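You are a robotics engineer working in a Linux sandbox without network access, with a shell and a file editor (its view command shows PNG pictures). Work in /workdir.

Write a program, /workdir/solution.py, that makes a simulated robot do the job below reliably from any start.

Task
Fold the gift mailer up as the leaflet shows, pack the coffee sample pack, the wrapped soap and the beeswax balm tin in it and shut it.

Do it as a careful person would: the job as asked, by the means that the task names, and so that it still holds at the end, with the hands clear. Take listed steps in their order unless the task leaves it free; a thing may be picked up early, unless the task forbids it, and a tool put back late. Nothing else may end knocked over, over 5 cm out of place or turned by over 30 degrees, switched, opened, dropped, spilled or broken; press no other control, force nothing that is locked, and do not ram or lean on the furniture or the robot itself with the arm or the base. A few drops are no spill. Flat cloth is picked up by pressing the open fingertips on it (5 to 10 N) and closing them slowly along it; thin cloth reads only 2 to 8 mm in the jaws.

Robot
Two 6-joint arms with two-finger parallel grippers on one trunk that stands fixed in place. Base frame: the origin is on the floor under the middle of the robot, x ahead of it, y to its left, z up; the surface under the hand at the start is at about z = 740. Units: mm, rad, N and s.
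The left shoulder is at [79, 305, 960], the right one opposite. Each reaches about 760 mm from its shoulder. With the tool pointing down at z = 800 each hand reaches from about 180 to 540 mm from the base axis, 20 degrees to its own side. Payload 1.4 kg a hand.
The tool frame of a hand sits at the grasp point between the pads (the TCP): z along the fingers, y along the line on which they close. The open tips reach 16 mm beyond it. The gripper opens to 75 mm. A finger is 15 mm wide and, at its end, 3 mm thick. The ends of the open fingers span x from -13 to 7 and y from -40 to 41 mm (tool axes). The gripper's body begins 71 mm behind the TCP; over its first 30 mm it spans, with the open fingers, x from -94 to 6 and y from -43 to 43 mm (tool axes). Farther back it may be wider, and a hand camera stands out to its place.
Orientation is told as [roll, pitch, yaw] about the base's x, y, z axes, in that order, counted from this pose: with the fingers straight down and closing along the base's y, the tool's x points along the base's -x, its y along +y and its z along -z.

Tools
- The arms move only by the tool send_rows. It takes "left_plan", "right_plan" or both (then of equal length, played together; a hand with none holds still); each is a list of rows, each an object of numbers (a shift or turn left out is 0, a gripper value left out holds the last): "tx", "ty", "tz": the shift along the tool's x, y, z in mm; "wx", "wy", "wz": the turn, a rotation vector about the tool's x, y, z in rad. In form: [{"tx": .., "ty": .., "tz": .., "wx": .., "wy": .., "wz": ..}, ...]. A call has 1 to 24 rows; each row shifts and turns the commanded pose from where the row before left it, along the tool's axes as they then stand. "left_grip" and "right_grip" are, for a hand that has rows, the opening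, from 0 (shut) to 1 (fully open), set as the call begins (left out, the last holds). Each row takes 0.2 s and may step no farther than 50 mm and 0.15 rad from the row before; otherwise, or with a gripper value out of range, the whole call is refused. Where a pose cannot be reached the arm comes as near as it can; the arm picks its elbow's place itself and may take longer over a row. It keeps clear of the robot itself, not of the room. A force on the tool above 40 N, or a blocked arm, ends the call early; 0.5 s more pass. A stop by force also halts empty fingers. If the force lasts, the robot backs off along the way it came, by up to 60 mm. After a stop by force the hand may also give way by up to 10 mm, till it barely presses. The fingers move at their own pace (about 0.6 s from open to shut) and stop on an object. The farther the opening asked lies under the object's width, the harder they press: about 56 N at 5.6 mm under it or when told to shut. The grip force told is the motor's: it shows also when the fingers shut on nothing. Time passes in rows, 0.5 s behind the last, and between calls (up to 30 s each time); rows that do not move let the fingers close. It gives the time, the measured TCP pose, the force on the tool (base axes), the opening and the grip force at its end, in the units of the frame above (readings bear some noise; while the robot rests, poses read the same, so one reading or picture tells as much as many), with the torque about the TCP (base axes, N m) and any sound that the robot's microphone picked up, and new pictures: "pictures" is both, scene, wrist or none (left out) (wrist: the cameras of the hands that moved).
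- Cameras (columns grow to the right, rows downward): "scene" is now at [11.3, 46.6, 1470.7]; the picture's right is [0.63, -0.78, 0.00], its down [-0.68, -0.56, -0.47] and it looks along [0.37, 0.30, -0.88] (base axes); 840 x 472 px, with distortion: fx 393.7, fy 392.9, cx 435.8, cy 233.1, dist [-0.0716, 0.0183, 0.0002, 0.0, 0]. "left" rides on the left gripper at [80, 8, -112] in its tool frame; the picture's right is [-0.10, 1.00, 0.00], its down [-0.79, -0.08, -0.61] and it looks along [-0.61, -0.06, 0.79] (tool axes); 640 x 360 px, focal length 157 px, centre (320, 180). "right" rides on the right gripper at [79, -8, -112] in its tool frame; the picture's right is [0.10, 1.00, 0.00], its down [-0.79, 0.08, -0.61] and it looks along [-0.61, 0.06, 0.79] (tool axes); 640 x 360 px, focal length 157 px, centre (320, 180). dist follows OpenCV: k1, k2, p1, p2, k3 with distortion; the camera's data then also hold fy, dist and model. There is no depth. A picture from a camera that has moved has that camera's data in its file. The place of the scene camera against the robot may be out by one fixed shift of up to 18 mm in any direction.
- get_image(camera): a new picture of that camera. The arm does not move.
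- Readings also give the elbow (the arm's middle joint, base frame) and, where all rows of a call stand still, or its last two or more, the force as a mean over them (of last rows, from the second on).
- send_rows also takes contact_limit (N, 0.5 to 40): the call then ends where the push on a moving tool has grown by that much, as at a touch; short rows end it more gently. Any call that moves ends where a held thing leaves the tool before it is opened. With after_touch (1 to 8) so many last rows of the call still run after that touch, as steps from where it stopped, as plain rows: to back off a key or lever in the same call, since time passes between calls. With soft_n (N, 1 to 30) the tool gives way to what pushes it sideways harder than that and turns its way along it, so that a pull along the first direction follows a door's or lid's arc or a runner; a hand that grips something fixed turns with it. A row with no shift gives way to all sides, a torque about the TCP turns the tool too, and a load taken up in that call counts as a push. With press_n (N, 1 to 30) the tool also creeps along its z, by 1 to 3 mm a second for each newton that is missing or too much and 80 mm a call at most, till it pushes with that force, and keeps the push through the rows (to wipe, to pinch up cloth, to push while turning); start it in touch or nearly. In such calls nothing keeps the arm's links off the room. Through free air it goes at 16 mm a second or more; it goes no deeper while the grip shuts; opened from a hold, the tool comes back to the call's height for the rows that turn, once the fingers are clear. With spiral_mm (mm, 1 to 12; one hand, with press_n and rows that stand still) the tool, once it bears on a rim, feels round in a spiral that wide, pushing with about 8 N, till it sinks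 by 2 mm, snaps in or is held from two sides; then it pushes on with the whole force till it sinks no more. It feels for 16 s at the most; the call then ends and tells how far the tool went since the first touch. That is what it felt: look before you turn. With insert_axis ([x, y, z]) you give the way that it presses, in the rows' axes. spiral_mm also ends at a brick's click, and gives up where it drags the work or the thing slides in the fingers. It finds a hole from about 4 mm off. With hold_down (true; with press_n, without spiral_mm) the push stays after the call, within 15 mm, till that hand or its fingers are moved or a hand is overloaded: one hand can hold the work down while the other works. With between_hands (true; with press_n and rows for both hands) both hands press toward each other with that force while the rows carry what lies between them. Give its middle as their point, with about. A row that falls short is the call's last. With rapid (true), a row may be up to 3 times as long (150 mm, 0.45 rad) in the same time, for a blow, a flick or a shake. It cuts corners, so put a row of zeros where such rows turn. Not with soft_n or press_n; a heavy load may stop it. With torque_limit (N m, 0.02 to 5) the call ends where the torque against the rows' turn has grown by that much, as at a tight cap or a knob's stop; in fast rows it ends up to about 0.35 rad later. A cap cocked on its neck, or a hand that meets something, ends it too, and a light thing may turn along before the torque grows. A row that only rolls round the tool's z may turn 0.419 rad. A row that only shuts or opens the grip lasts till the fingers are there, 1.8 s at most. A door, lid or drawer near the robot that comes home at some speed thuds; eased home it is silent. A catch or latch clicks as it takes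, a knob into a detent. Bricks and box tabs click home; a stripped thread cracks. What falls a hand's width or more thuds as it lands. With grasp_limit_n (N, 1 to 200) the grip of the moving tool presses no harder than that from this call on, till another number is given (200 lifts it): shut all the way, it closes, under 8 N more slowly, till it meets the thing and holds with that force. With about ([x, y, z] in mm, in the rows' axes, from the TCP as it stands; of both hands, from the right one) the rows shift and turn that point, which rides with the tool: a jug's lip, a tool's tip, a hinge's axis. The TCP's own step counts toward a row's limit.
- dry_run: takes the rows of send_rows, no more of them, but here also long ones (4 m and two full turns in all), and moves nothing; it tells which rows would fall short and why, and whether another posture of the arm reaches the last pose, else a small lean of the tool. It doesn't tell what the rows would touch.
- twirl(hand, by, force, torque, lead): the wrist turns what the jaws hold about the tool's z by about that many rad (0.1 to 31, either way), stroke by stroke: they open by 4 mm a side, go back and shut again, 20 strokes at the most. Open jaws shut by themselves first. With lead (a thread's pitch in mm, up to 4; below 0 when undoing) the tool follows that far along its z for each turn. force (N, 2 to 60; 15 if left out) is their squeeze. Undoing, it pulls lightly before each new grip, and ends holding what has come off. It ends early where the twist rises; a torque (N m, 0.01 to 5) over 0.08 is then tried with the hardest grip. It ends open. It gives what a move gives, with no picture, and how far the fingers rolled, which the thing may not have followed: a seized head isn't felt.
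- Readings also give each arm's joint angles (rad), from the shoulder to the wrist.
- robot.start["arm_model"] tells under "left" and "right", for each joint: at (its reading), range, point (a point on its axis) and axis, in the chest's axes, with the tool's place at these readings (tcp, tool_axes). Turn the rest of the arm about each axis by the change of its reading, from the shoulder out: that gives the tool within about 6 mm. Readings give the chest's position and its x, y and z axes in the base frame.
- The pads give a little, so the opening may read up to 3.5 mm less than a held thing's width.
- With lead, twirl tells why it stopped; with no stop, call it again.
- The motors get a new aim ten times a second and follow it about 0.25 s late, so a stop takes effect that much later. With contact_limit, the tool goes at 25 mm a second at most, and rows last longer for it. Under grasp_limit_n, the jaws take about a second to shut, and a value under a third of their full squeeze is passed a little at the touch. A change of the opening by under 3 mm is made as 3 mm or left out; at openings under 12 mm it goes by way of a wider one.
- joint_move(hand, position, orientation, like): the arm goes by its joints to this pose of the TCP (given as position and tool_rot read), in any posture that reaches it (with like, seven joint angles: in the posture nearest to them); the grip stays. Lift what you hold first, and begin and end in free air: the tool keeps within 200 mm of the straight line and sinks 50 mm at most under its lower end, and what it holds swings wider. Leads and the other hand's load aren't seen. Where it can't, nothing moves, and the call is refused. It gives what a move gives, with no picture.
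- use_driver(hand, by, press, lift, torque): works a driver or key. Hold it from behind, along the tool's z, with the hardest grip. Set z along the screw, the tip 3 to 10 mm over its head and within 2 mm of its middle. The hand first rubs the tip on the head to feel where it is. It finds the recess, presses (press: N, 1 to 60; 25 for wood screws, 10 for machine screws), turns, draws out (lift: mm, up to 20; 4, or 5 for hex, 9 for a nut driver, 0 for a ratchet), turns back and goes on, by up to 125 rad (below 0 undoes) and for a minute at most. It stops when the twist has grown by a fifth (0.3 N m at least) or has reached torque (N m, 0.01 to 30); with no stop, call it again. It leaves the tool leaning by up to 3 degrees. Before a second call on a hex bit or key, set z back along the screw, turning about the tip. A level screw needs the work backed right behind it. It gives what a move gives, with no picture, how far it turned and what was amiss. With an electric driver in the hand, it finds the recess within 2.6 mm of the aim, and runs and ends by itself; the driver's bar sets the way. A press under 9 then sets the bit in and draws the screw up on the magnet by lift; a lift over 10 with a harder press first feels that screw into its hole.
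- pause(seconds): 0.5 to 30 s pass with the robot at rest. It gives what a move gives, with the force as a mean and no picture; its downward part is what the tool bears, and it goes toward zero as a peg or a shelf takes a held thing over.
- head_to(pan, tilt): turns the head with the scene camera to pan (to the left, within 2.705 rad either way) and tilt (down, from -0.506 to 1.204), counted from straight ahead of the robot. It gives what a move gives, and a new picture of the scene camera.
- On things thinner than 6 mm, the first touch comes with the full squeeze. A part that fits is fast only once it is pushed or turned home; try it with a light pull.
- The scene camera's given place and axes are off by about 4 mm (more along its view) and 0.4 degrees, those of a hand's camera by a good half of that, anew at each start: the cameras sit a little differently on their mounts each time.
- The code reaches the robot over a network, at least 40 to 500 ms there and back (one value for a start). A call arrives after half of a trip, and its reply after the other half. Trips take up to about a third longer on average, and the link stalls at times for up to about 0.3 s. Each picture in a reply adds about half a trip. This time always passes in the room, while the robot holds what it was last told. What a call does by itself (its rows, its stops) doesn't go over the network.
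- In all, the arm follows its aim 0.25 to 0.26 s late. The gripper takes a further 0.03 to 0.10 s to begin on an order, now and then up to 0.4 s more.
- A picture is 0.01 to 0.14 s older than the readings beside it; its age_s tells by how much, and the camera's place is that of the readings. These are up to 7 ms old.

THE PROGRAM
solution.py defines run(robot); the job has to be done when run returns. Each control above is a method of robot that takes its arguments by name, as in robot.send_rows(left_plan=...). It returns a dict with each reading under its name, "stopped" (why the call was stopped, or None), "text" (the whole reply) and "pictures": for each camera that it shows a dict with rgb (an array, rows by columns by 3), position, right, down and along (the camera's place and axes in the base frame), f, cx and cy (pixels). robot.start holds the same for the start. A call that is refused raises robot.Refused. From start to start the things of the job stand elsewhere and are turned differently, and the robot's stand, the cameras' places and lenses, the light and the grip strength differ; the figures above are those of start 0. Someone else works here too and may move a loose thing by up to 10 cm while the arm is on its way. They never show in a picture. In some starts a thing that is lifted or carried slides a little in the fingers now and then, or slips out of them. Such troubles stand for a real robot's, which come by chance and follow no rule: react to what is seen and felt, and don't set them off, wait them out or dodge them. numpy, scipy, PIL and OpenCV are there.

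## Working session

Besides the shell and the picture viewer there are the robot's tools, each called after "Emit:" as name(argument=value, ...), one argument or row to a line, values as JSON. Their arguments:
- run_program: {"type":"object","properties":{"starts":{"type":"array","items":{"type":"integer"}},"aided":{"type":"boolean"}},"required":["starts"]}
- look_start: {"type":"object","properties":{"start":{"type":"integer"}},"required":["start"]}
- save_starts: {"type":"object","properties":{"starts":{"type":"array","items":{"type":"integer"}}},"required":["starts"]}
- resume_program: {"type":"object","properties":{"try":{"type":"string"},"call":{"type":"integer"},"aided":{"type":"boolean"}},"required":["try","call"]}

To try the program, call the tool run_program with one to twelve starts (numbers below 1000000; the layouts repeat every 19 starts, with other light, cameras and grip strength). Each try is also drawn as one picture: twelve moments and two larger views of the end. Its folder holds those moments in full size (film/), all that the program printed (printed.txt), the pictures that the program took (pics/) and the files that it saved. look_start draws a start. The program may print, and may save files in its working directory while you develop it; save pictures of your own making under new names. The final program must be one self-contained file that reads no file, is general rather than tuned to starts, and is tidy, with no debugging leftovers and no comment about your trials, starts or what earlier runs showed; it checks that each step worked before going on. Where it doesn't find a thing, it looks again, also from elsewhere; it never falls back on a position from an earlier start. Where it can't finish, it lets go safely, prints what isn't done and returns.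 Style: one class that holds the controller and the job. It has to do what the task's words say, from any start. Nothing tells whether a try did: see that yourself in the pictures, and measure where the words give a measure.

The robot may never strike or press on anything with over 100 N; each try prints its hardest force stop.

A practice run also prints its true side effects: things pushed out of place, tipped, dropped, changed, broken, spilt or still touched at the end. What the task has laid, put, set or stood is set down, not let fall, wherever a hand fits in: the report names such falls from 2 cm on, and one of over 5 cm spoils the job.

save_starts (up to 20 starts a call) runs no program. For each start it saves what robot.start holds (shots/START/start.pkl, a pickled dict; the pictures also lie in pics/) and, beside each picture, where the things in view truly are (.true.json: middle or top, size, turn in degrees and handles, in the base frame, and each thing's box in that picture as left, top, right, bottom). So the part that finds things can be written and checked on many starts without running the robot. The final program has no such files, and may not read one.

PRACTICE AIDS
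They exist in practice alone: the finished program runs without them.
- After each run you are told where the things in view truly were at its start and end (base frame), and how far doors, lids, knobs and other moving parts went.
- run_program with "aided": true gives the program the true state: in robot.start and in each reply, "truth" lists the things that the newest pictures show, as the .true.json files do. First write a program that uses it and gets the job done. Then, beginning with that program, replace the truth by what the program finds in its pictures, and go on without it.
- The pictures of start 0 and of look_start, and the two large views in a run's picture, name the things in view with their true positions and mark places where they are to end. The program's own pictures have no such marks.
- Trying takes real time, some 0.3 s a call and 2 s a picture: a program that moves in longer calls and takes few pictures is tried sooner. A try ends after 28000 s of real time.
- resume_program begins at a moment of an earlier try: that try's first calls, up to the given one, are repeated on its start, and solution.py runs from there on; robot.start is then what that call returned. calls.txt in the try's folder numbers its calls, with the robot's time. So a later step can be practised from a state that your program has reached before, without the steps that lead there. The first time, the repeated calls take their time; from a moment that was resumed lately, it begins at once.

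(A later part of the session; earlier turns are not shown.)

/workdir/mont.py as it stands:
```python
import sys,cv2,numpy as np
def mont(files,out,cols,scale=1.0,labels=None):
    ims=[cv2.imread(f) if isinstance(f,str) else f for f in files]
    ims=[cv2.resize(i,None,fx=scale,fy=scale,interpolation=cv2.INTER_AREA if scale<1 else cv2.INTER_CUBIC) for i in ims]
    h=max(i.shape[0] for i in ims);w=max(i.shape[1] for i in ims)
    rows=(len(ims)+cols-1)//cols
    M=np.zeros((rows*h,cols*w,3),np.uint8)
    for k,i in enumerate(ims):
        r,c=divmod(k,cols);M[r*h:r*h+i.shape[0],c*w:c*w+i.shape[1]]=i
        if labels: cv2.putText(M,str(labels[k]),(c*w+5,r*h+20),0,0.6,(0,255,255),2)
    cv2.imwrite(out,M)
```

View /workdir/v/m0.png

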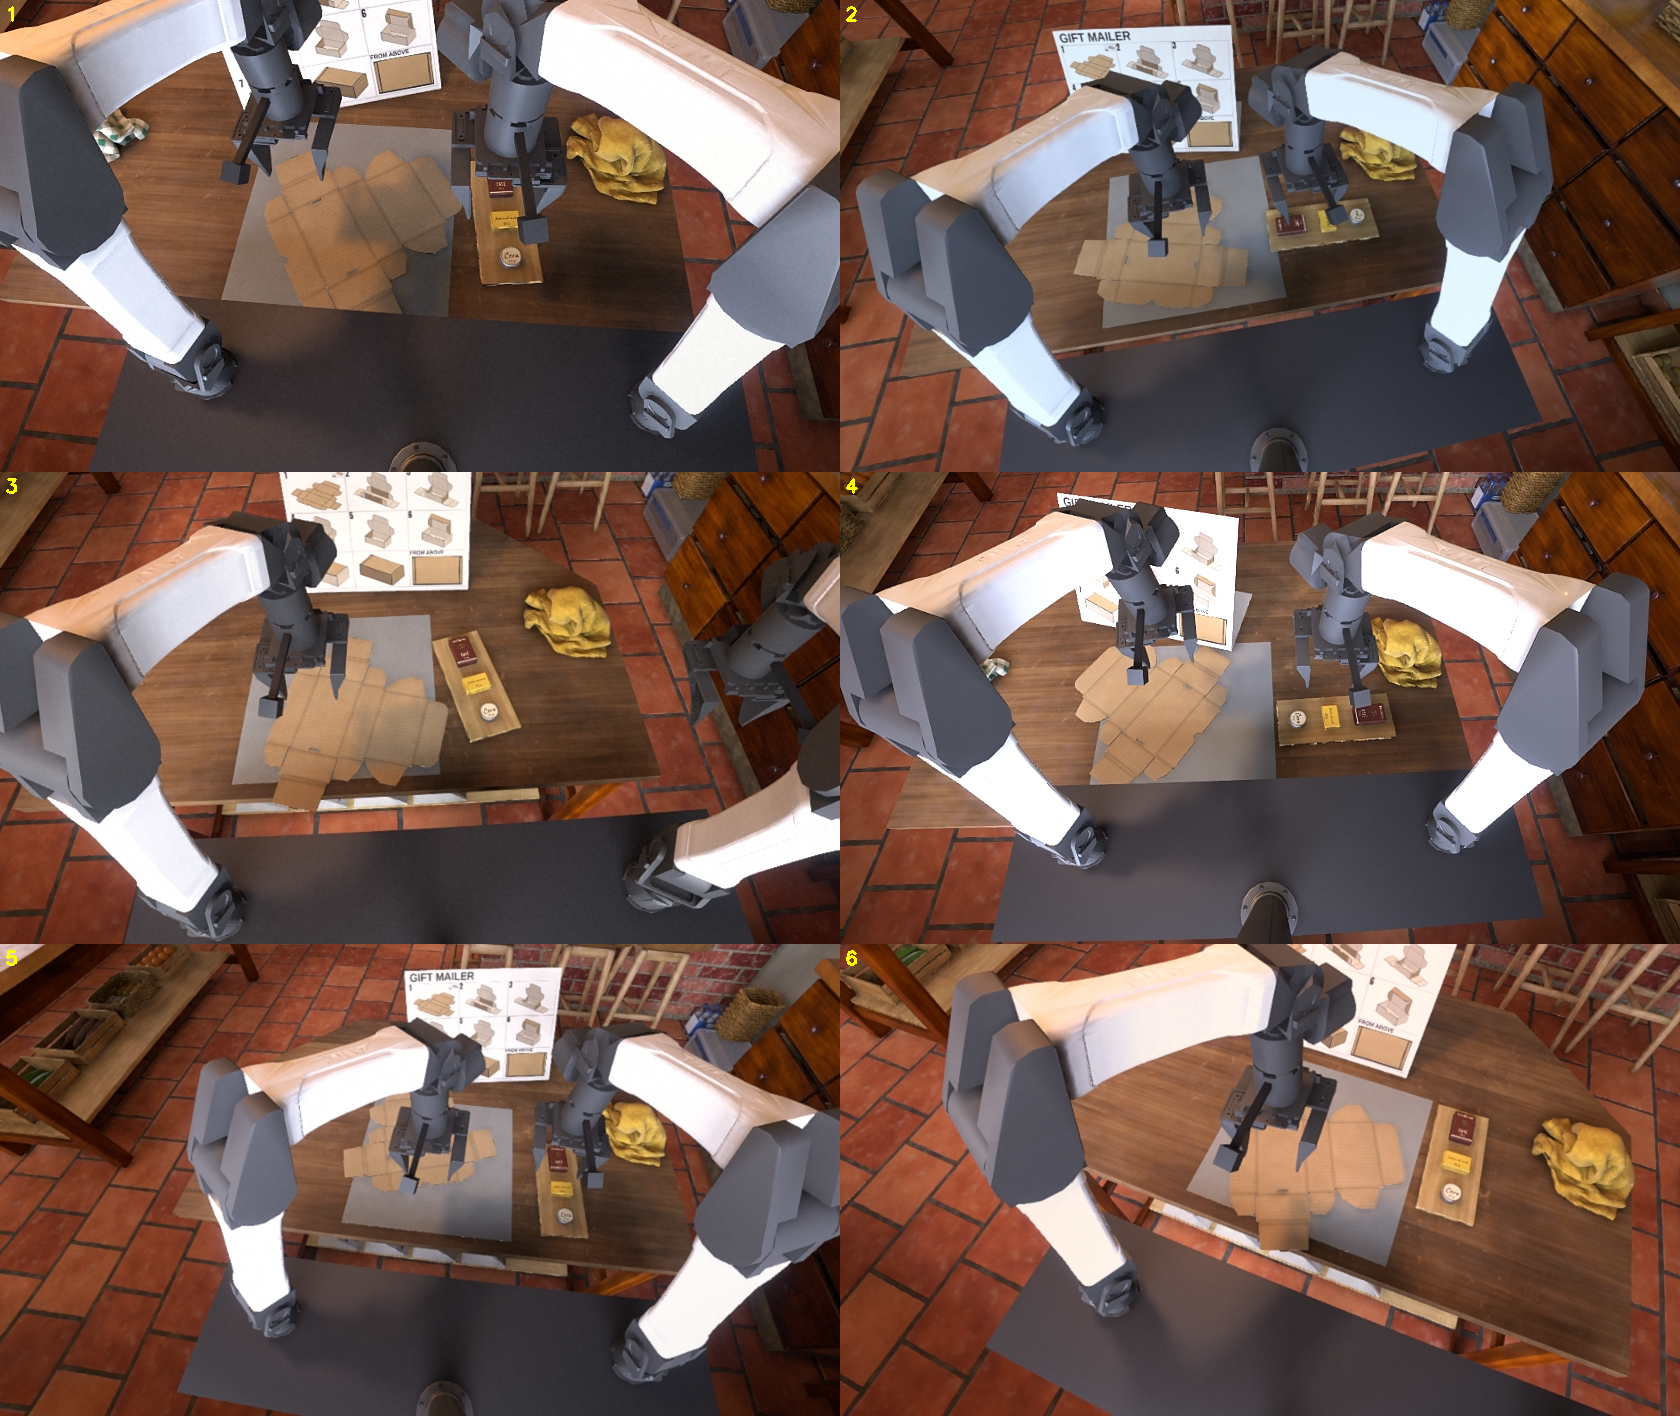

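View /workdir/v/m6.png

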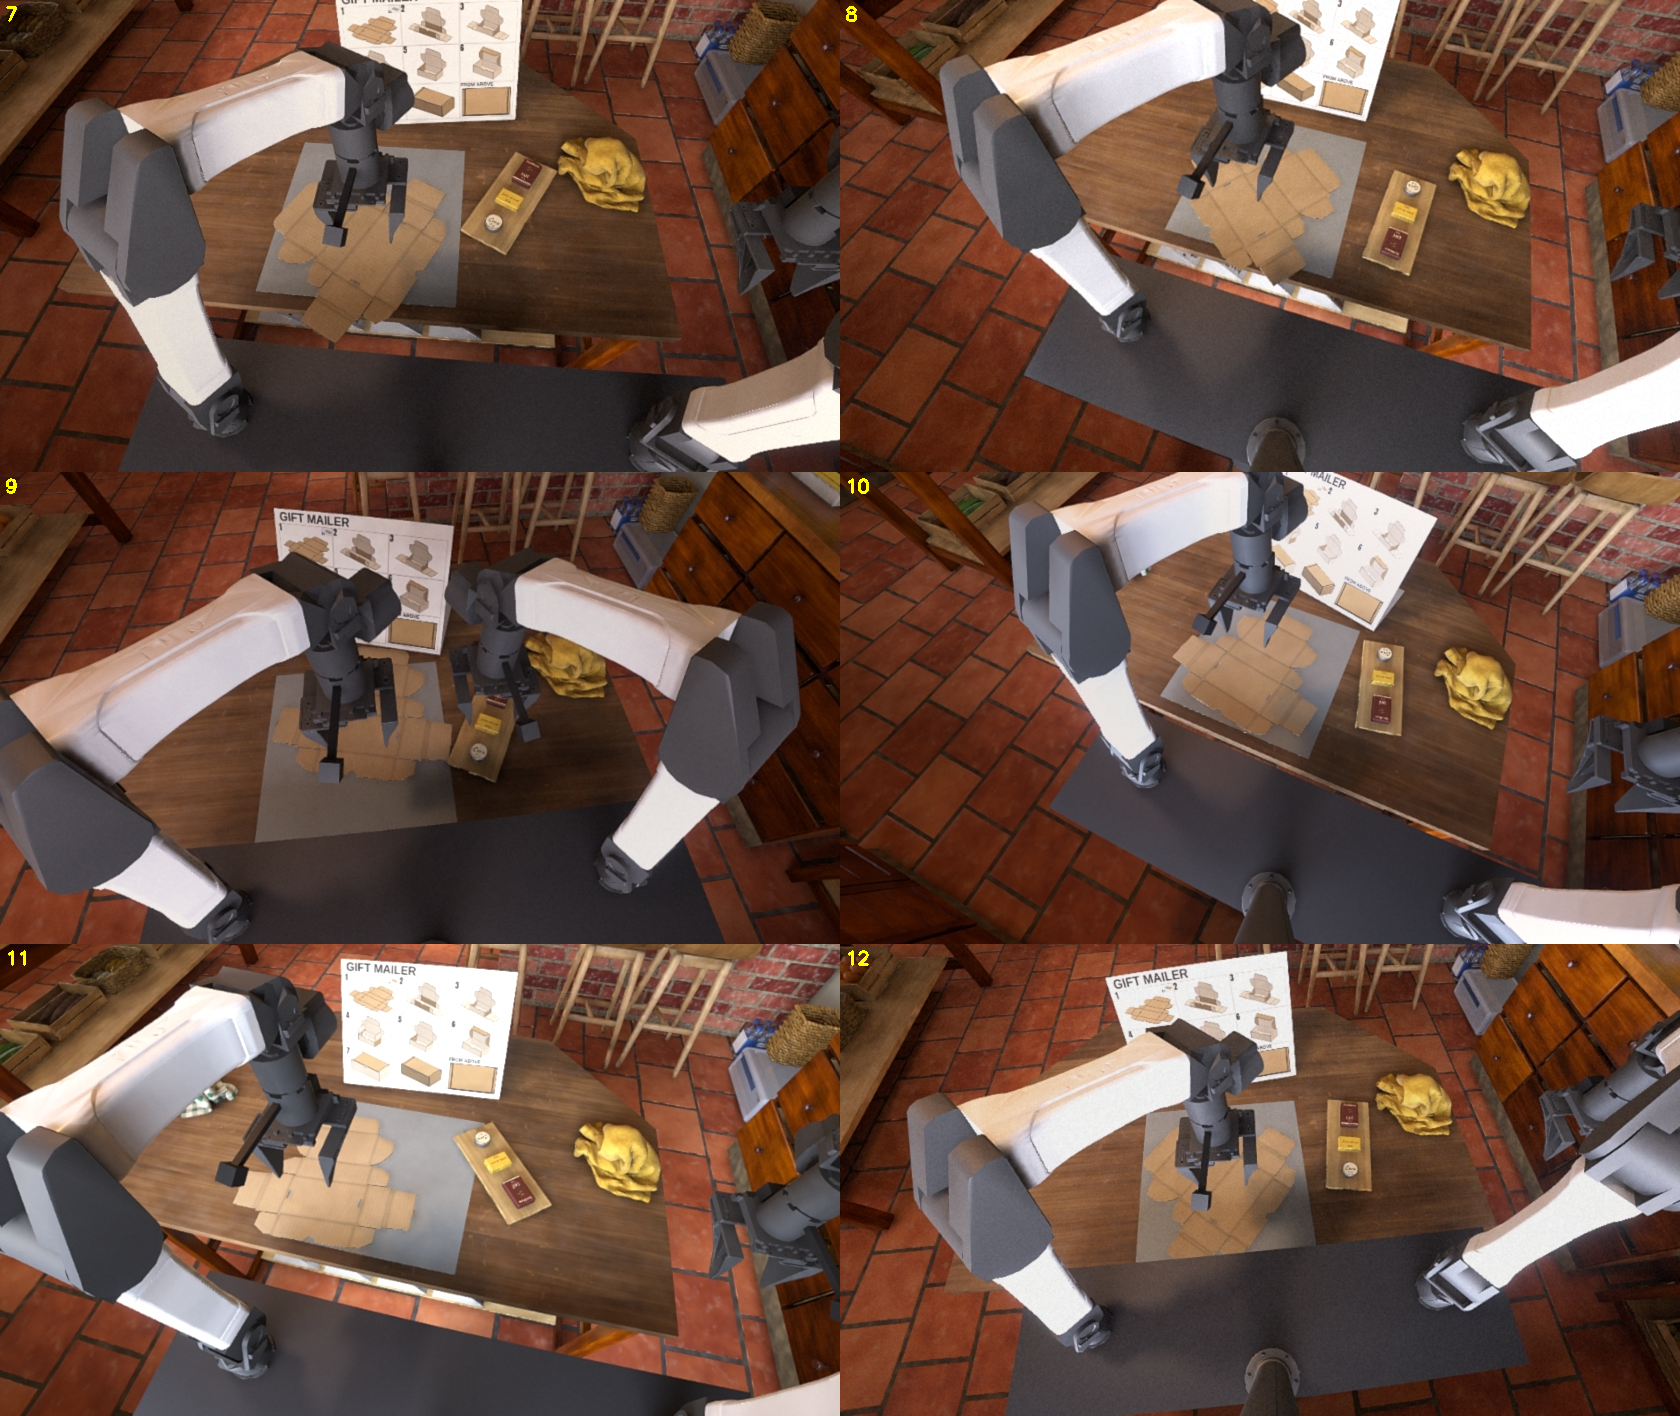

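View /workdir/v/m12.png

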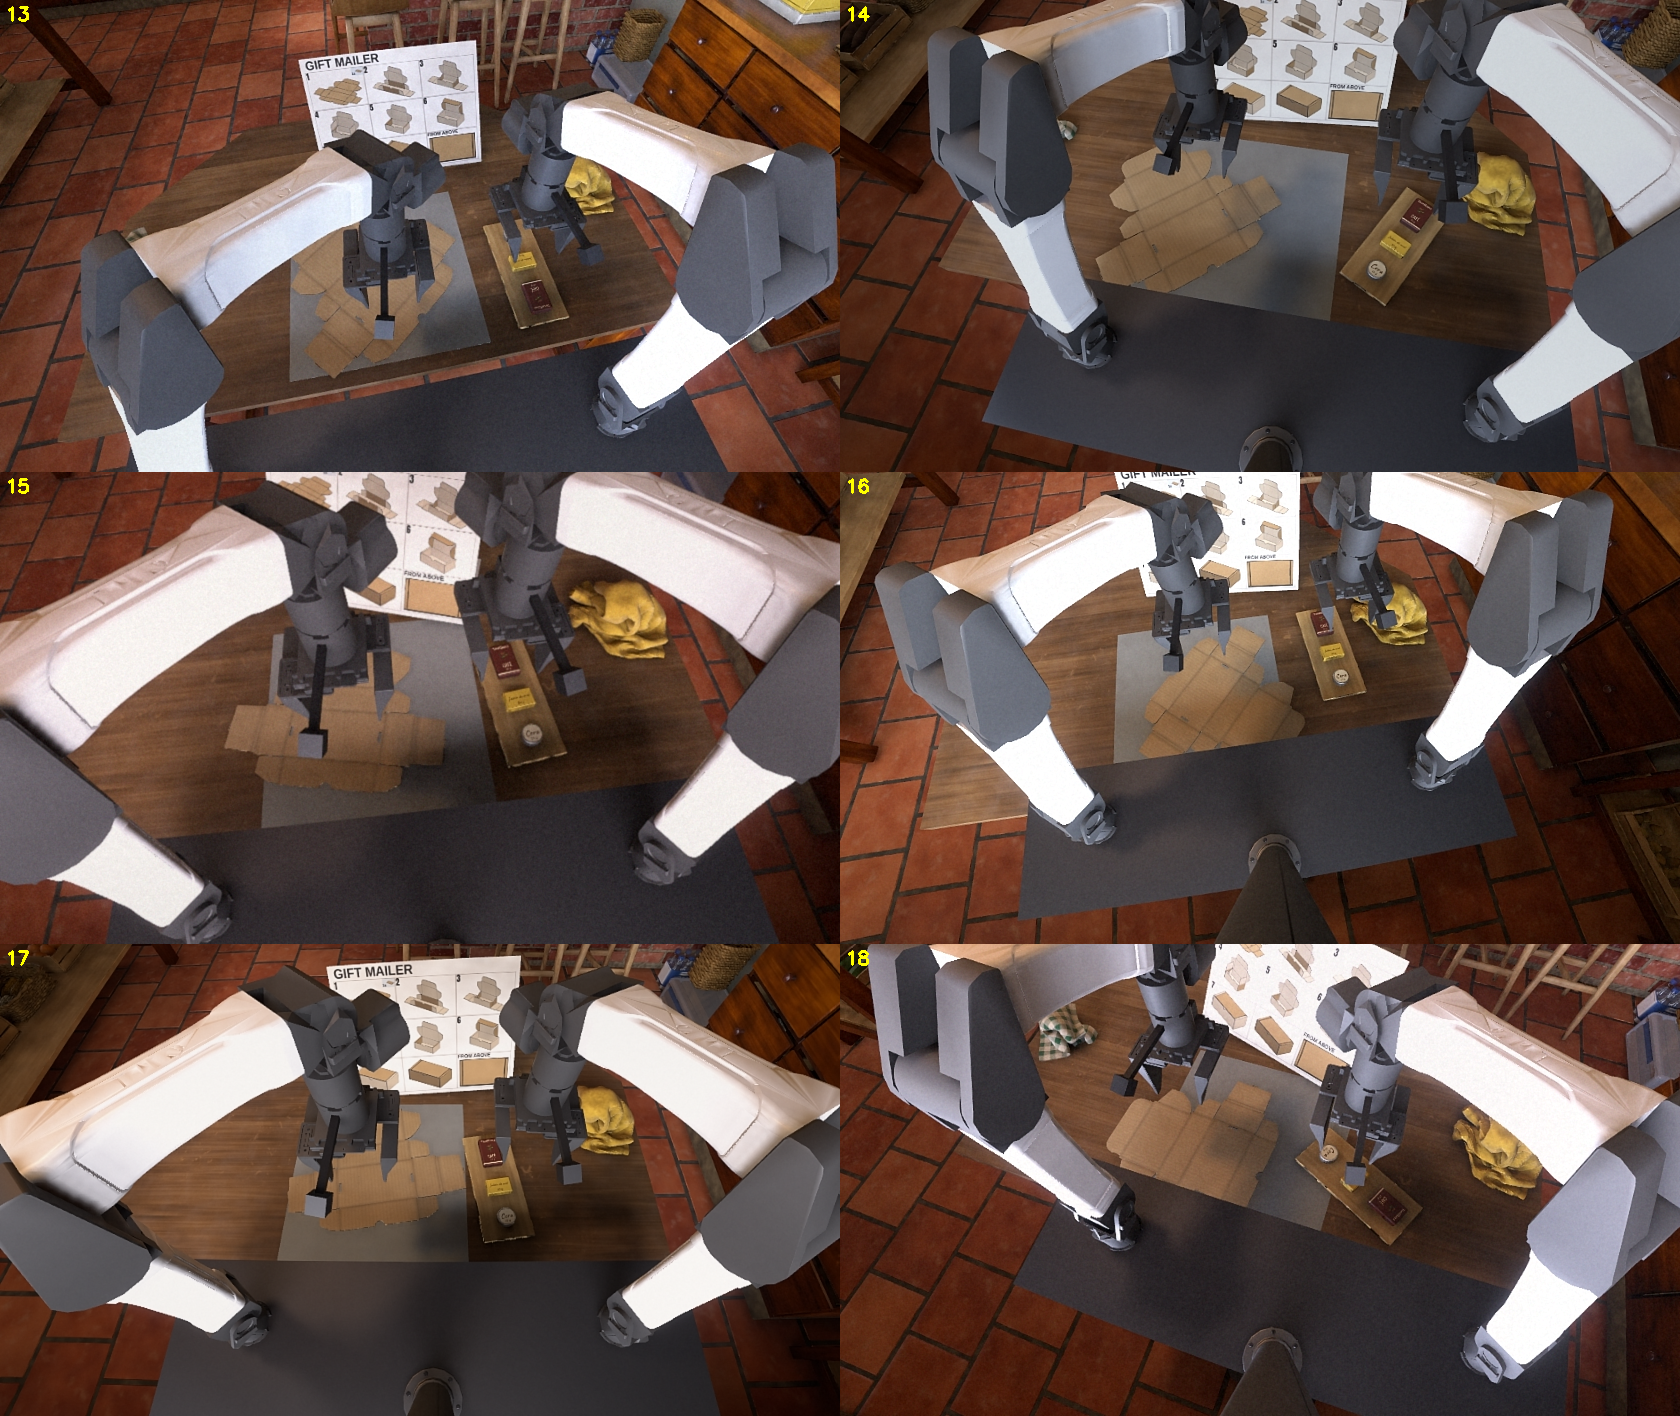

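```bash
cd /workdir; cat > geo.py <<'E'
import json,numpy as np,pickle,collections
acc=collections.defaultdict(list)
for i in range(19):
    T={}
    for c in ['scene','left','right']:
        for t in json.load(open(f'shots/{i}/pics/000_{c}.true.json'))['things']: T[t['name']]=t
    m=T['gift mailer'];y=np.radians(m['yaw']);R=np.array([[np.cos(y),-np.sin(y),0],[np.sin(y),np.cos(y),0],[0,0,1]]);c=np.array(m['centre'])
    for n,t in T.items():
        if 'pivot' in t:
            h=t.get('handles',[t['centre']])[0]
            acc[n].append(np.r_[(np.array(t['centre'])-c)@R,(np.array(t['pivot'])-c)@R,np.array(t['axis'])@R,(np.array(h)-c)@R,t['shut_open'],t['now']])
        elif n.endswith('inside'): acc[n].append(np.r_[(np.array(t['top'])-c)@R])
    s=pickle.load(open(f'shots/{i}/start.pkl','rb'))
    p=s['pictures']['scene']
    print(i,s['left_position'],s['right_position'],s['chest position'],p['position'],p['f'],p['cx'],p['cy'],s['head pan, tilt'],s['pictures']['left']['f'],s['pictures']['right']['f'],s['left_opening'], [n for n in T if not n.startswith('gift m')][3:])
np.set_printoptions(precision=1,suppress=True,linewidth=200)
for n,a in sorted(acc.items()): print(n,len(a),np.mean(a,0))
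E
python3 geo.py; python3 -c "
import cv2
im=cv2.imread('/workdir/shots/0/pics/000_scene.png')
import numpy as np
H=cv2.getPerspectiveTransform(np.float32([[529,-8],[742,71],[653,208],[481,132]]),np.float32([[0,0],[1200,0],[1200,900],[0,900]]))
cv2.imwrite('/workdir/v/leaf.png',cv2.warpPerspective(im,H,(1200,900),flags=cv2.INTER_CUBIC))
"
```

```text
0 [354.0, 394.4, 953.6] [305.9, -377.0, 950.7] [-0.1, -0.1, 960.1] [  11.3   46.6 1470.7] 393.7 435.8 233.1 [0.684, 1.077] 157.0 157.0 75.0 []
1 [334.1, 210.9, 953.2] [263.3, -68.3, 1003.8] [-0.1, -0.1, 960.2] [  22.6    5.4 1466.5] 427.1 435.8 233.1 [0.077, 1.134] 157.0 157.0 74.9 []
2 [317.6, 100.4, 953.2] [318.9, -109.8, 952.4] [-0.1, 0.1, 960.0] [  24.7  -12.7 1469. ] 343.7 435.8 233.1 [-0.178, 1.1] 157.0 157.0 75.0 ['goods board']
3 [354.0, 177.0, 953.5] [276.9, -443.0, 951.4] [0.1, -0.0, 959.9] [  29.    -3.7 1471.8] 401.1 435.8 233.1 [-0.049, 1.061] 157.0 157.0 75.0 []
4 [357.2, 168.1, 957.7] [305.8, -123.6, 953.8] [0.0, -0.1, 959.9] [  23.    -3.1 1466.7] 344.5 435.8 233.1 [-0.045, 1.133] 157.0 157.0 75.0 ['goods board']
5 [326.6, 78.6, 953.1] [358.6, -165.9, 953.4] [0.0, -0.1, 959.9] [  29.1    9.  1472.4] 333.9 435.8 233.1 [0.119, 1.054] 157.0 157.0 75.0 ['goods board']
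6 [296.2, 153.0, 979.6] [333.2, -511.3, 953.9] [0.1, -0.1, 960.0] [  21.4   27.5 1469.8] 414.3 435.8 233.1 [0.387, 1.089] 157.0 157.0 75.0 []
7 [315.2, 113.6, 952.5] [264.1, -455.6, 974.7] [-0.0, 0.1, 960.0] [  30.1    5.8 1472.9] 396.5 435.8 233.1 [0.077, 1.047] 157.0 157.0 75.0 []
8 [287.8, 171.7, 1010.3] [346.1, -502.9, 955.0] [-0.0, -0.0, 960.1] [  21.4   21.1 1468. ] 351.5 435.8 233.1 [0.304, 1.114] 157.0 157.0 74.9 []
9 [261.1, 77.2, 996.1] [306.9, -134.2, 953.7] [-0.0, 0.1, 960.0] [  29.9   -8.2 1472.9] 362.2 435.8 233.1 [-0.106, 1.047] 157.0 157.0 75.0 ['goods board']
10 [332.1, 213.5, 997.8] [292.0, -416.0, 980.8] [-0.1, 0.0, 960.0] [  16.6   27.5 1466.2] 322.1 435.8 233.1 [0.415, 1.14] 157.0 157.0 75.0 []
11 [293.6, 265.8, 1017.5] [300.4, -389.7, 949.7] [0.0, 0.0, 960.1] [  32.3   17.2 1476.6] 383.1 435.8 233.1 [0.216, 0.998] 157.0 157.0 75.0 []
12 [268.2, 48.6, 954.3] [266.1, -583.8, 954.1] [0.0, -0.3, 960.1] [  21.8   -6.6 1466.1] 332.1 435.8 233.1 [-0.098, 1.141] 157.0 157.0 75.0 []
13 [274.5, -4.2, 954.4] [311.8, -242.2, 953.6] [0.1, -0.1, 959.9] [  34.2  -16.  1478.4] 366.9 435.8 233.1 [-0.197, 0.977] 157.0 157.0 75.1 ['goods board']
14 [352.5, 181.7, 953.4] [308.0, -129.3, 1011.3] [0.0, 0.2, 960.1] [  22.3   11.9 1466.9] 378.8 435.8 233.1 [0.173, 1.129] 157.0 157.0 74.9 []
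15 [261.1, 84.0, 991.5] [306.2, -132.7, 991.6] [0.1, -0.1, 960.0] [  24.5   -7.8 1468.3] 429.0 435.8 233.1 [-0.108, 1.11] 157.0 157.0 75.0 ['goods board']
16 [323.0, 81.2, 953.7] [341.1, -199.9, 953.3] [-0.0, -0.1, 960.1] [  16.7  -10.1 1462.6] 322.5 435.8 233.1 [-0.159, 1.194] 157.0 157.0 74.9 ['goods board']
17 [251.6, 109.2, 1021.0] [297.8, -151.4, 990.6] [0.1, -0.0, 960.0] [  24.3   -0.  1467.8] 353.4 435.8 233.1 [0.0, 1.117] 157.0 157.0 74.9 ['goods board']
18 [288.9, 271.1, 953.4] [272.5, -14.9, 953.5] [-0.0, 0.0, 959.8] [  14.5   19.6 1462.7] 368.5 435.8 233.1 [0.312, 1.192] 157.0 157.0 75.0 ['goods board']
gift mailer back wall 19 [ 0.1 75.6  0.  -0.  49.   0.   1.   0.   0.   0.1 75.6  0.  90.   0.   0. ]
gift mailer front wall 19 [  0.1 -75.2   0.   -0.1 -48.9   0.   -1.   -0.    0.    0.1 -75.2   0.   90.    0.    0. ]
gift mailer inside 19 [0.1 4.1 2. ]
gift mailer left back ear 10 [-105.7   73.9    0.   -84.7   76.4    0.    -0.     1.     0.  -121.7   70.1    0.    90.     0.     0. ]
gift mailer left front ear 16 [-106.   -74.     0.   -85.   -76.2    0.     0.     1.     0.  -121.9  -70.1    0.    90.     0.     0. ]
gift mailer left inner wall 4 [-173.8   -0.1    0.  -148.1   -0.2    0.     0.     1.     0.  -192.3   -0.2    0.    90.     0.     0. ]
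gift mailer left lid wing 2 [ -97.3  149.5    0.   -78.1  147.2    0.    -0.     1.     0.  -113.5  159.2    0.    90.     0.     0. ]
gift mailer left outer wall 17 [-114.8    0.     0.   -88.3   -0.1    0.    -0.     1.     0.  -114.8    0.     0.    90.     0.     0. ]
gift mailer left wall top 8 [-145.     0.3    0.  -141.3    0.3    0.     0.     1.     0.  -145.     0.3    0.    90.     0.     0. ]
gift mailer lid 12 [ -0.3 149.6   0.   -0.4 101.9   0.    1.    0.    0.   -0.3 149.6   0.   90.    0.    0. ]
gift mailer right back ear 16 [106.1  74.1   0.   84.9  76.3   0.    0.   -1.    0.  122.   70.2   0.   90.    0.    0. ]
gift mailer right front ear 18 [106.1 -74.3   0.   84.9 -76.3   0.    0.   -1.    0.  121.9 -70.4   0.   90.    0.    0. ]
gift mailer right inner wall 13 [173.9  -0.2   0.  148.1  -0.2   0.    0.   -1.    0.  192.1  -0.1   0.   90.    0.    0. ]
gift mailer right lid wing 10 [ 95.6 150.1   0.   76.8 147.8   0.    0.   -1.    0.  112.6 160.2   0.   90.    0.    0. ]
gift mailer right outer wall 19 [114.9  -0.1   0.   88.2  -0.2   0.    0.   -1.    0.  114.9  -0.1   0.   90.    0.    0. ]
gift mailer right wall top 16 [145.   -0.    0.  141.4  -0.2   0.    0.   -1.    0.  145.   -0.    0.   90.    0.    0. ]
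gift mailer tuck flap 1 [  2.4 219.4   0.    1.5 196.8   0.    1.   -0.    0.    1.9 234.4   0.   90.    0.    0. ]
```

```bash
cd /workdir; cat > cam.py <<'E'
import numpy as np,cv2,pickle,json
def project(p,P):
    P=np.asarray(P,float);d=P-np.asarray(p['position']);R=np.array([p['right'],p['down'],p['along']])
    c=d@R.T;x=c[...,0]/c[...,2];y=c[...,1]/c[...,2]
    if 'dist' in p:
        k1,k2,p1,p2,k3=p['dist'];r2=x*x+y*y;s=1+k1*r2+k2*r2**2+k3*r2**3
        x,y=x*s+2*p1*x*y+p2*(r2+2*x*x),y*s+p1*(r2+2*y*y)+2*p2*x*y
    return np.stack([p['f']*x+p['cx'],p.get('fy',p['f'])*y+p['cy']],-1)
def ray(p,uv):
    uv=np.asarray(uv,float).reshape(-1,2)
    K=np.array([[p['f'],0,p['cx']],[0,p.get('fy',p['f']),p['cy']],[0,0,1]])
    n=cv2.undistortPoints(uv[:,None],K,np.asarray(p.get('dist',np.zeros(5)),float))[:,0]
    R=np.array([p['right'],p['down'],p['along']])
    return np.c_[n,np.ones(len(n))]@R
def onplane(p,uv,z):
    r=ray(p,uv);o=np.asarray(p['position']);return o+r*((z-o[2])/r[:,2])[:,None]
def topview(p,c,yaw,ext,res=1.0,z=742):
    x0,x1,y0,y1=ext
    X,Y=np.meshgrid(np.arange(x0,x1,res),np.arange(y1,y0,-res))
    P=np.stack([c[0]+X*np.cos(yaw)-Y*np.sin(yaw),c[1]+X*np.sin(yaw)+Y*np.cos(yaw),X*0+z],-1)
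    uv=project(p,P).astype(np.float32)
    return cv2.remap(p['rgb'],uv[...,0],uv[...,1],cv2.INTER_CUBIC)
E
python3 -c "
from cam import *
from mont import *
s=pickle.load(open('shots/11/start.pkl','rb'));p=s['pictures']['scene']
print(onplane(p,[[343,139],[500,155],[260,288],[678,390],[466,181],[456,328]],740))
ims=[]
for i in range(19):
    s=pickle.load(open(f'shots/{i}/start.pkl','rb'));p=s['pictures']['scene']
    im=topview(p,(0,0),-np.pi/2,(-600,600,0,950),3.2,740)[...,::-1].copy()
    for x in range(100,900,100): cv2.line(im,(0,int((950-x)/3.2)),(8,int((950-x)/3.2)),(0,255,255))
    cv2.line(im,(187,280),(187,300),(0,255,255))
    ims.append(im)
mont(ims,'v/a.png',5,1,range(19))
"
```

```text
[[ 741.72386388  433.1493026   740.        ]
 [ 772.5692428     5.13966931  740.        ]
 [ 280.01351706  453.67818394  740.        ]
 [ 251.79853792 -396.69771392  740.        ]
 [ 664.01425698   77.77733786  740.        ]
 [ 285.44979249   31.66639969  740.        ]]
```

View /workdir/v/a.png

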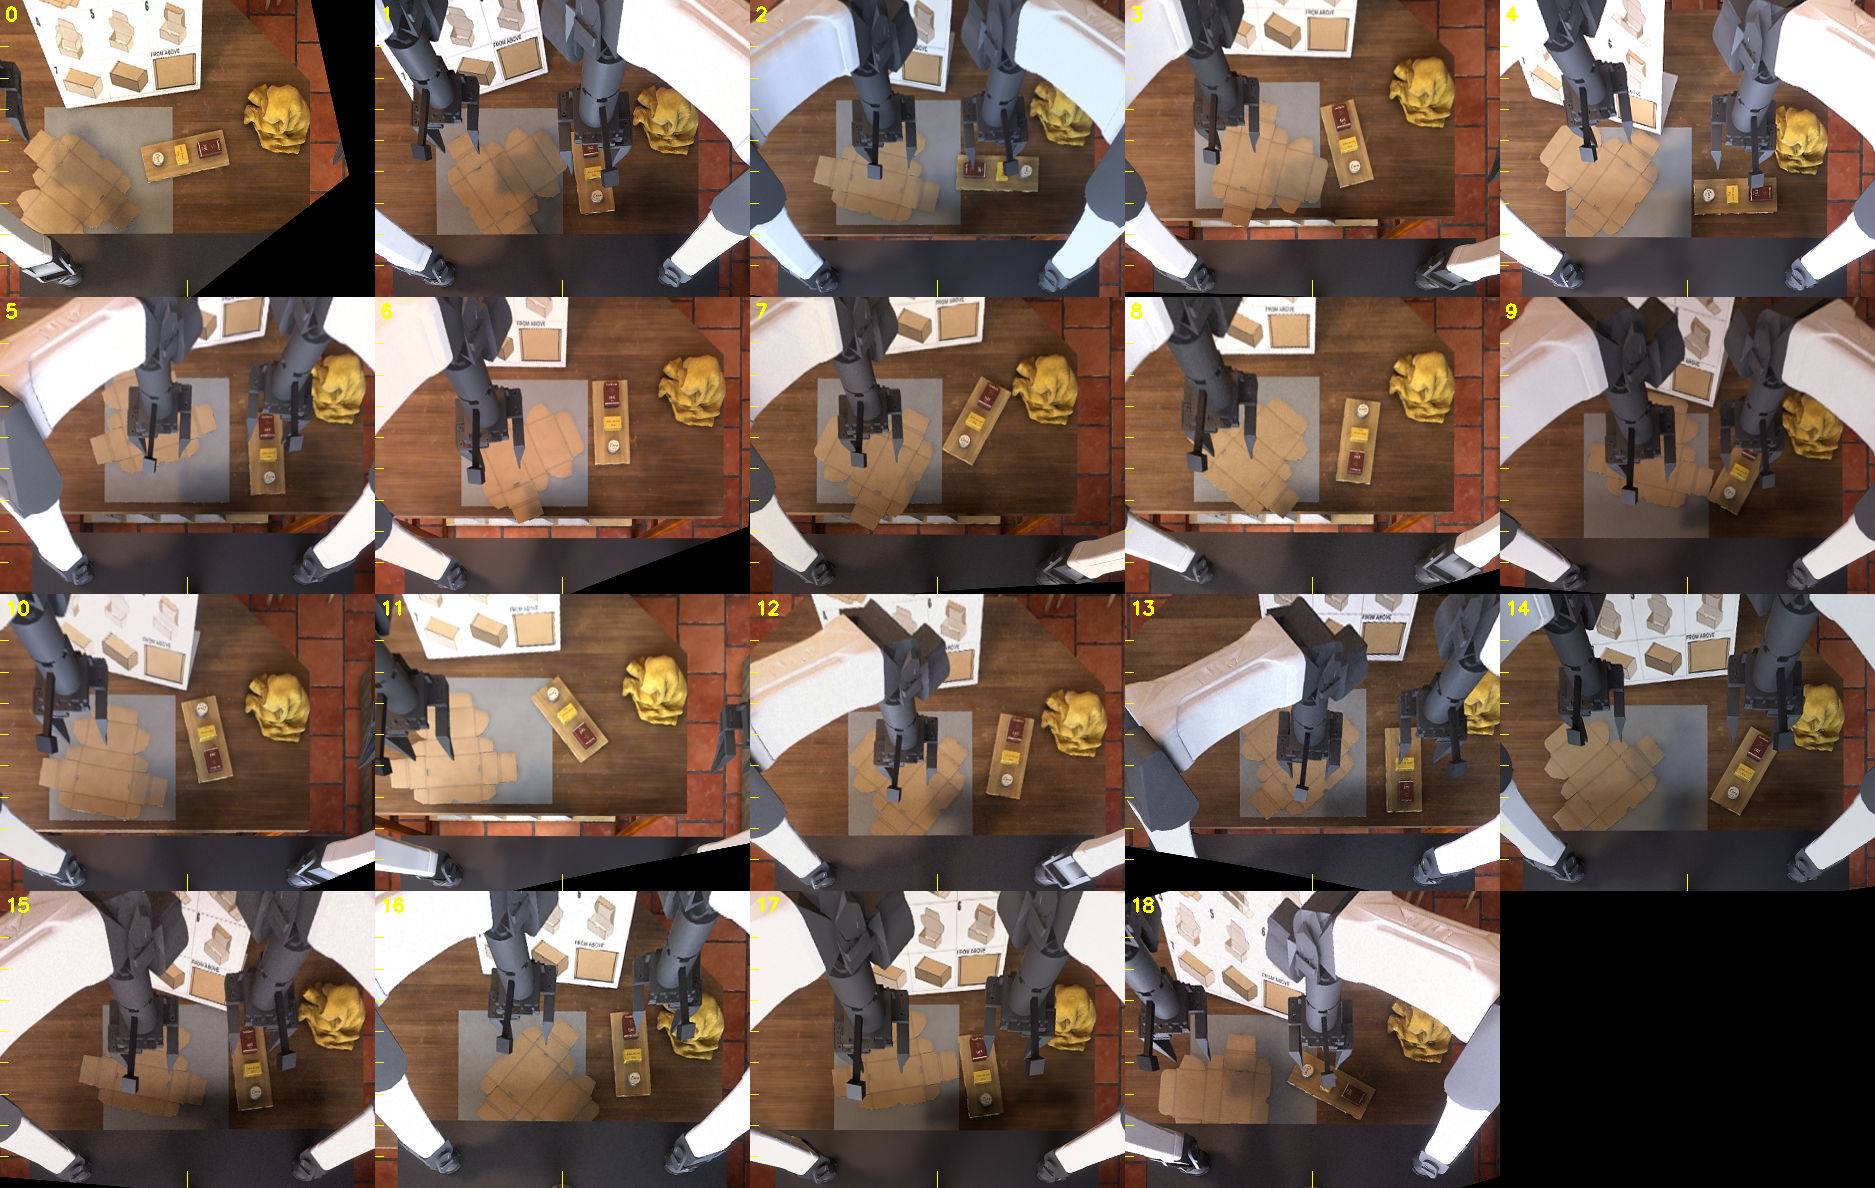

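```bash
cd /workdir; cat > lib0.py <<'E'
import numpy as np, cv2, pickle, time
from scipy.spatial.transform import Rotation as Rot
np.set_printoptions(precision=1,suppress=True,linewidth=200)
R0=np.diag([-1.,1,-1])
def rpy(r,p,y): return Rot.from_euler('xyz',[r,p,y]).as_matrix()@R0
def torpy(R): return Rot.from_matrix(R@R0).as_euler('xyz')
class B:
    def __init__(s,robot):
        s.r=robot; s.last=robot.start; s.n=0
        s.cmd={h:s.meas(h) for h in ('left','right')}
        s.log=[]
    def meas(s,h,d=None):
        d=d or s.last
        return np.array(d[h+'_position'],float),rpy(*d[h+'_tool_rot'])
    def rows(s,h,p,R,n):
        p0,Ra=s.cmd[h]; w=Rot.from_matrix(Ra.T@R).as_rotvec(); out=[]
        for k in range(n):
            Rk=Ra@Rot.from_rotvec(w*k/n).as_matrix(); t=Rk.T@(p-p0)/n
            out.append(dict(tx=t[0],ty=t[1],tz=t[2],wx=w[0]/n,wy=w[1]/n,wz=w[2]/n))
        s.cmd[h]=(np.array(p,float),R)
        return [{k:float(v) for k,v in r.items()} for r in out]
    def go(s,step=40,turn=.13,tag='',**kw):
        T={h:kw.pop(h) for h in ('left','right') if h in kw}
        n=1
        for h,(p,R) in T.items():
            p0,Ra=s.cmd[h]
            n=max(n,int(np.ceil(np.linalg.norm(np.array(p)-p0)/step)),int(np.ceil(Rot.from_matrix(Ra.T@R).magnitude()/turn)))
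        n=max(n,kw.pop('n',1))
        rows={h:s.rows(h,np.array(p,float),R,n) for h,(p,R) in T.items()}
        for a in range(0,n,24):
            k=dict(kw)
            if a+24<n: k.pop('pictures',None)
            d=s.r.send_rows(**{h+'_plan':r[a:a+24] for h,r in rows.items()},**k)
            s.last=d
            if d['stopped']: break
        s.keep(d,tag)
        for h in T:
            p,R=s.meas(h)
            print(f"{tag} t={d['t']:.1f} {h} cmd {s.cmd[h][0]} err {p-s.cmd[h][0]} rot {np.degrees(Rot.from_matrix(R@s.cmd[h][1].T).as_rotvec())} F {np.array(d[h+'_force'])} op {d[h+'_opening']} {d['stopped'] or ''}")
        return d
    def keep(s,d,tag):
        s.log.append((tag,d))
    def done(s):
        pickle.dump(s.log,open('log.pkl','wb'))
E
cat > e1.py <<'E'
def run(robot):
    b=B(robot)
    print(robot.start.keys())
    for k in range(3): b.go(left=b.cmd['left'],tag='still')
    d=b.go(left=([330,520,1000],rpy(0,0,0.3)),pictures='scene',tag='away')
    print(d['text'])
    print(d.keys())
    for k in range(2): b.go(left=b.cmd['left'],tag='still')
    b.go(left=([420,340,900],rpy(0,0,0)),tag='m')
    b.go(left=([420,340,830],rpy(0,0.3,0)),pictures='wrist',tag='blank')
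    b.go(left=([420,440,800],rpy(0,0.0,0)),pictures='wrist',tag='blank')
    b.go(left=([380,300,790],rpy(0,0.0,0)),pictures='wrist',tag='blank')
    b.go(left=([500,300,1000],rpy(0,-0.4,0)),pictures='wrist',tag='leaf')
    b.go(left=([660,300,1020],rpy(0,-0.9,0)),pictures='wrist',tag='leaf')
    b.go(left=([700,350,1020],rpy(0,-0.9,0)),pictures='wrist',tag='leaf')
    b.go(left=([700,200,1020],rpy(0,-0.9,0)),pictures='wrist',tag='leaf')
    b.go(left=([680,200,900],rpy(0,-0.9,0)),pictures='wrist',tag='leaf')
    b.go(left=([680,350,900],rpy(0,-0.9,0)),pictures='both',tag='leaf')
    d=robot.dry_run(left_plan=[dict(tz=300)])
    print(d)
    b.done()
E
cat lib0.py e1.py > solution.py
```

```text
(no output)
```

Emit:
run_program(
  starts=[11],
  aided=true,
)

```text
start 11: the program ran to its end; ended at 21 s after 17 calls; force stops 0; side effects: none; picture: runs/002_start11/film.png
truly, at the start (base frame, mm): gift mailer middle [392.0, 343.0, 741.0], turned -86.0 degrees; coffee sample pack middle [495.0, -70.0, 756.0], turned 128.0 degrees; gift mailer inside top [396.0, 343.0, 743.0], turned -86.0 degrees; wrapped soap middle [563.0, -17.0, 756.0], turned 128.0 degrees; beeswax balm tin middle [621.0, 28.0, 756.0], turned 128.0 degrees; gift mailer right front ear middle [325.0, 232.0, 741.0], turned to -0.0 degrees (shut 90.0, open 0.0); gift mailer front wall middle [317.0, 338.0, 741.0], turned to 0.0 degrees (shut 90.0, open 0.0); gift mailer right outer wall middle [399.0, 228.0, 741.0], turned to -0.0 degrees (shut 90.0, open 0.0); gift mailer right wall top middle [401.0, 198.0, 741.0], turned to -0.0 degrees (shut 90.0, open 0.0); gift mailer right inner wall middle [403.0, 169.0, 741.0], turned to 0.0 degrees (shut 90.0, open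 0.0); gift mailer left front ear middle [311.0, 444.0, 741.0], turned to -0.0 degrees (shut 90.0, open 0.0); gift mailer right back ear middle [472.0, 242.0, 741.0], turned to 0.0 degrees (shut 90.0, open 0.0); gift mailer back wall middle [467.0, 347.0, 741.0], turned to -0.0 degrees (shut 90.0, open 0.0); gift mailer left outer wall middle [385.0, 457.0, 741.0], turned to -0.0 degrees (shut 90.0, open 0.0); gift mailer left wall top middle [383.0, 487.0, 741.0], turned to -0.0 degrees (shut 90.0, open 0.0); gift mailer left back ear middle [459.0, 453.0, 741.0], turned to 0.0 degrees (shut 90.0, open 0.0)
truly, at the end (base frame, mm): gift mailer middle [392.0, 343.0, 741.0], turned -86.0 degrees; coffee sample pack middle [495.0, -70.0, 756.0], turned 128.0 degrees; gift mailer inside top [396.0, 343.0, 743.0], turned -86.0 degrees; wrapped soap middle [563.0, -17.0, 756.0], turned 128.0 degrees; beeswax balm tin middle [621.0, 28.0, 756.0], turned 128.0 degrees; gift mailer tuck flap middle [611.0, 356.0, 741.0], turned to -0.0 degrees (shut 90.0, open 0.0); gift mailer lid middle [541.0, 352.0, 741.0], turned to -0.0 degrees (shut 90.0, open 0.0); gift mailer left lid wing middle [535.0, 448.0, 741.0], turned to 0.0 degrees (shut 90.0, open 0.0); gift mailer right lid wing middle [547.0, 256.0, 741.0], turned to 0.0 degrees (shut 90.0, open 0.0); mailer leaflet middle [856.0, 222.0, 873.0], turned -86.0 degrees; gift mailer back wall middle [467.0, 347.0, 741.0], turned to -0.0 degrees (shut 90.0, open 0.0); gift mailer left back ear middle [459.0, 453.0, 741.0], turned to 0.0 degrees (shut 90.0, open 0.0); gift mailer right back ear middle [472.0, 242.0, 741.0], turned to 0.0 degrees (shut 90.0, open 0.0); gift mailer left outer wall middle [385.0, 457.0, 741.0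], turned to -0.0 degrees (shut 90.0, open 0.0); gift mailer left wall top middle [383.0, 487.0, 741.0], turned to -0.0 degrees (shut 90.0, open 0.0); gift mailer left inner wall middle [381.0, 516.0, 741.0], turned to -0.0 degrees (shut 90.0, open 0.0)
truly, parts that move: gift mailer right front ear turns from 90 (shut) to 0 (open) degrees: -0 at the start, -0 to -0 on the way, -0 at the end; gift mailer front wall turns from 90 (shut) to 0 (open) degrees: 0 at the start, 0 to 0 on the way, 0 at the end; gift mailer right outer wall turns from 90 (shut) to 0 (open) degrees: -0 at the start, -0 to -0 on the way, -0 at the end; gift mailer right wall top turns from 90 (shut) to 0 (open) degrees: -0 at the start, -0 to -0 on the way, -0 at the end; gift mailer right inner wall turns from 90 (shut) to 0 (open) degrees: 0 at the start, 0 to 0 on the way, 0 at the end; gift mailer left front ear turns from 90 (shut) to 0 (open) degrees: -0 at the start, -0 to -0 on the way, -0 at the end; gift mailer right back ear turns from 90 (shut) to 0 (open) degrees: 0 at the start, 0 to 0 on the way, 0 at the end; gift mailer back wall turns from 90 (shut) to 0 (open) degrees: -0 at the start, -0 to -0 on the way, -0 at the end
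tre': [563.0, -17.0, 756.0], 'size': [54.0, 36.0, 17.0], 'yaw': 128.0, 'tilt': 0, 'foot_top_z': [748.0, 765.0]}, {'name': 'beeswax balm tin', 'centre': [621.0, 28.0, 756.0], 'size': [40.0, 40.0, 17.0], 'yaw': 128.0, 'tilt': 0, 'foot_top_z': [748.0, 765.0]}, {'name': 'gift mailer tuck flap', 'centre': [611.0, 356.0, 741.0], 'handles': [[626.0, 357.0, 741.0]], 'moves': 'turns', 'axis': [0.06, -1.0, 0.0], 'pivot': [588.0, 355.0, 741.0], 'now': -0.0, 'shut_open': [90.0, 0.0]}, {'name': 'gift mailer lid', 'centre': [541.0, 352.0, 741.0], 'moves': 'turns', 'axis': [0.06, -1.0, 0.0], 'pivot': [494.0, 349.0, 741.0], 'now': -0.0, 'shut_open': [90.0, 0.0]}, {'name': 'gift mailer left lid wing', 'centre': [535.0, 448.0, 741.0], 'handles': [[544.0, 466.0, 741.0]], 'moves': 'turns', 'axis': [1.0, 0.06, 0.0], 'pivot': [535.0, 429.0, 741.0], 'now': 0.0, 'shut_open': [90.0, 0.0]}, {'name': 'gift mailer right lid wing', 'centre': [547.0, 256.0, 741.0], 'handles': [[558.0, 240.0, 741.0]], 'moves': 'turns', 'axis': [-1.0, -0.06, 0.0], 'pivot': [544.0, 275.0, 741.0], 'now': 0.0, 'shut_open': [90.0, 0.0]}, {'name': 'mailer leaflet', 'centre': [856.0, 222.0, 873.0], 'size': [420.0, 193.0, 265.0], 'yaw': -86.0, 'tilt': 0, 'foot_top_z': [740.0, 1005.0]}, {'name': 'gift mailer back wall', 'centre': [467.0, 347.0, 741.0], 'moves': 'turns', 'axis': [0.06, -1.0, 0.0], 'pivot': [441.0, 346.0, 741.0], 'now': -0.0, 'shut_open': [90.0, 0.0]}, {'name': 'gift mailer left back ear', 'centre': [459.0, 453.0, 741.0], 'handles': [[454.0, 469.0, 741.0]], 'moves': 'turns', 'axis': [1.0, 0.06, 0.0], 'pivot': [463.0, 432.0, 741.0], 'now': 0.0, 'shut_open': [90.0, 0.0]}, {'name': 'gift mailer right back ear', 'centre': [472.0, 242.0, 741.0], 'handles': [[470.0, 225.0, 741.0]], 'moves': 'turns', 'axis': [-1.0, -0.06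, 0.0], 'pivot': [473.0, 263.0, 741.0], 'now': 0.0, 'shut_open': [90.0, 0.0]}, {'name': 'gift mailer left outer wall', 'centre': [385.0, 457.0, 741.0], 'moves': 'turns', 'axis': [1.0, 0.06, 0.0], 'pivot': [386.0, 431.0, 741.0], 'now': -0.0, 'shut_open': [90.0, 0.0]}, {'name': 'gift mailer left wall top', 'centre': [383.0, 487.0, 741.0], 'moves': 'turns', 'axis': [1.0, 0.06, 0.0], 'pivot': [383.0, 484.0, 741.0], 'now': -0.0, 'shut_open': [90.0, 0.0]}, {'name': 'gift mailer left inner wall', 'centre': [381.0, 516.0, 741.0], 'handles': [[380.0, 535.0, 741.0]], 'moves': 'turns', 'axis': [1.0, 0.06, 0.0], 'pivot': [383.0, 491.0, 741.0], 'now': -0.0, 'shut_open': [90.0, 0.0]}], 'pictures': {}}
```

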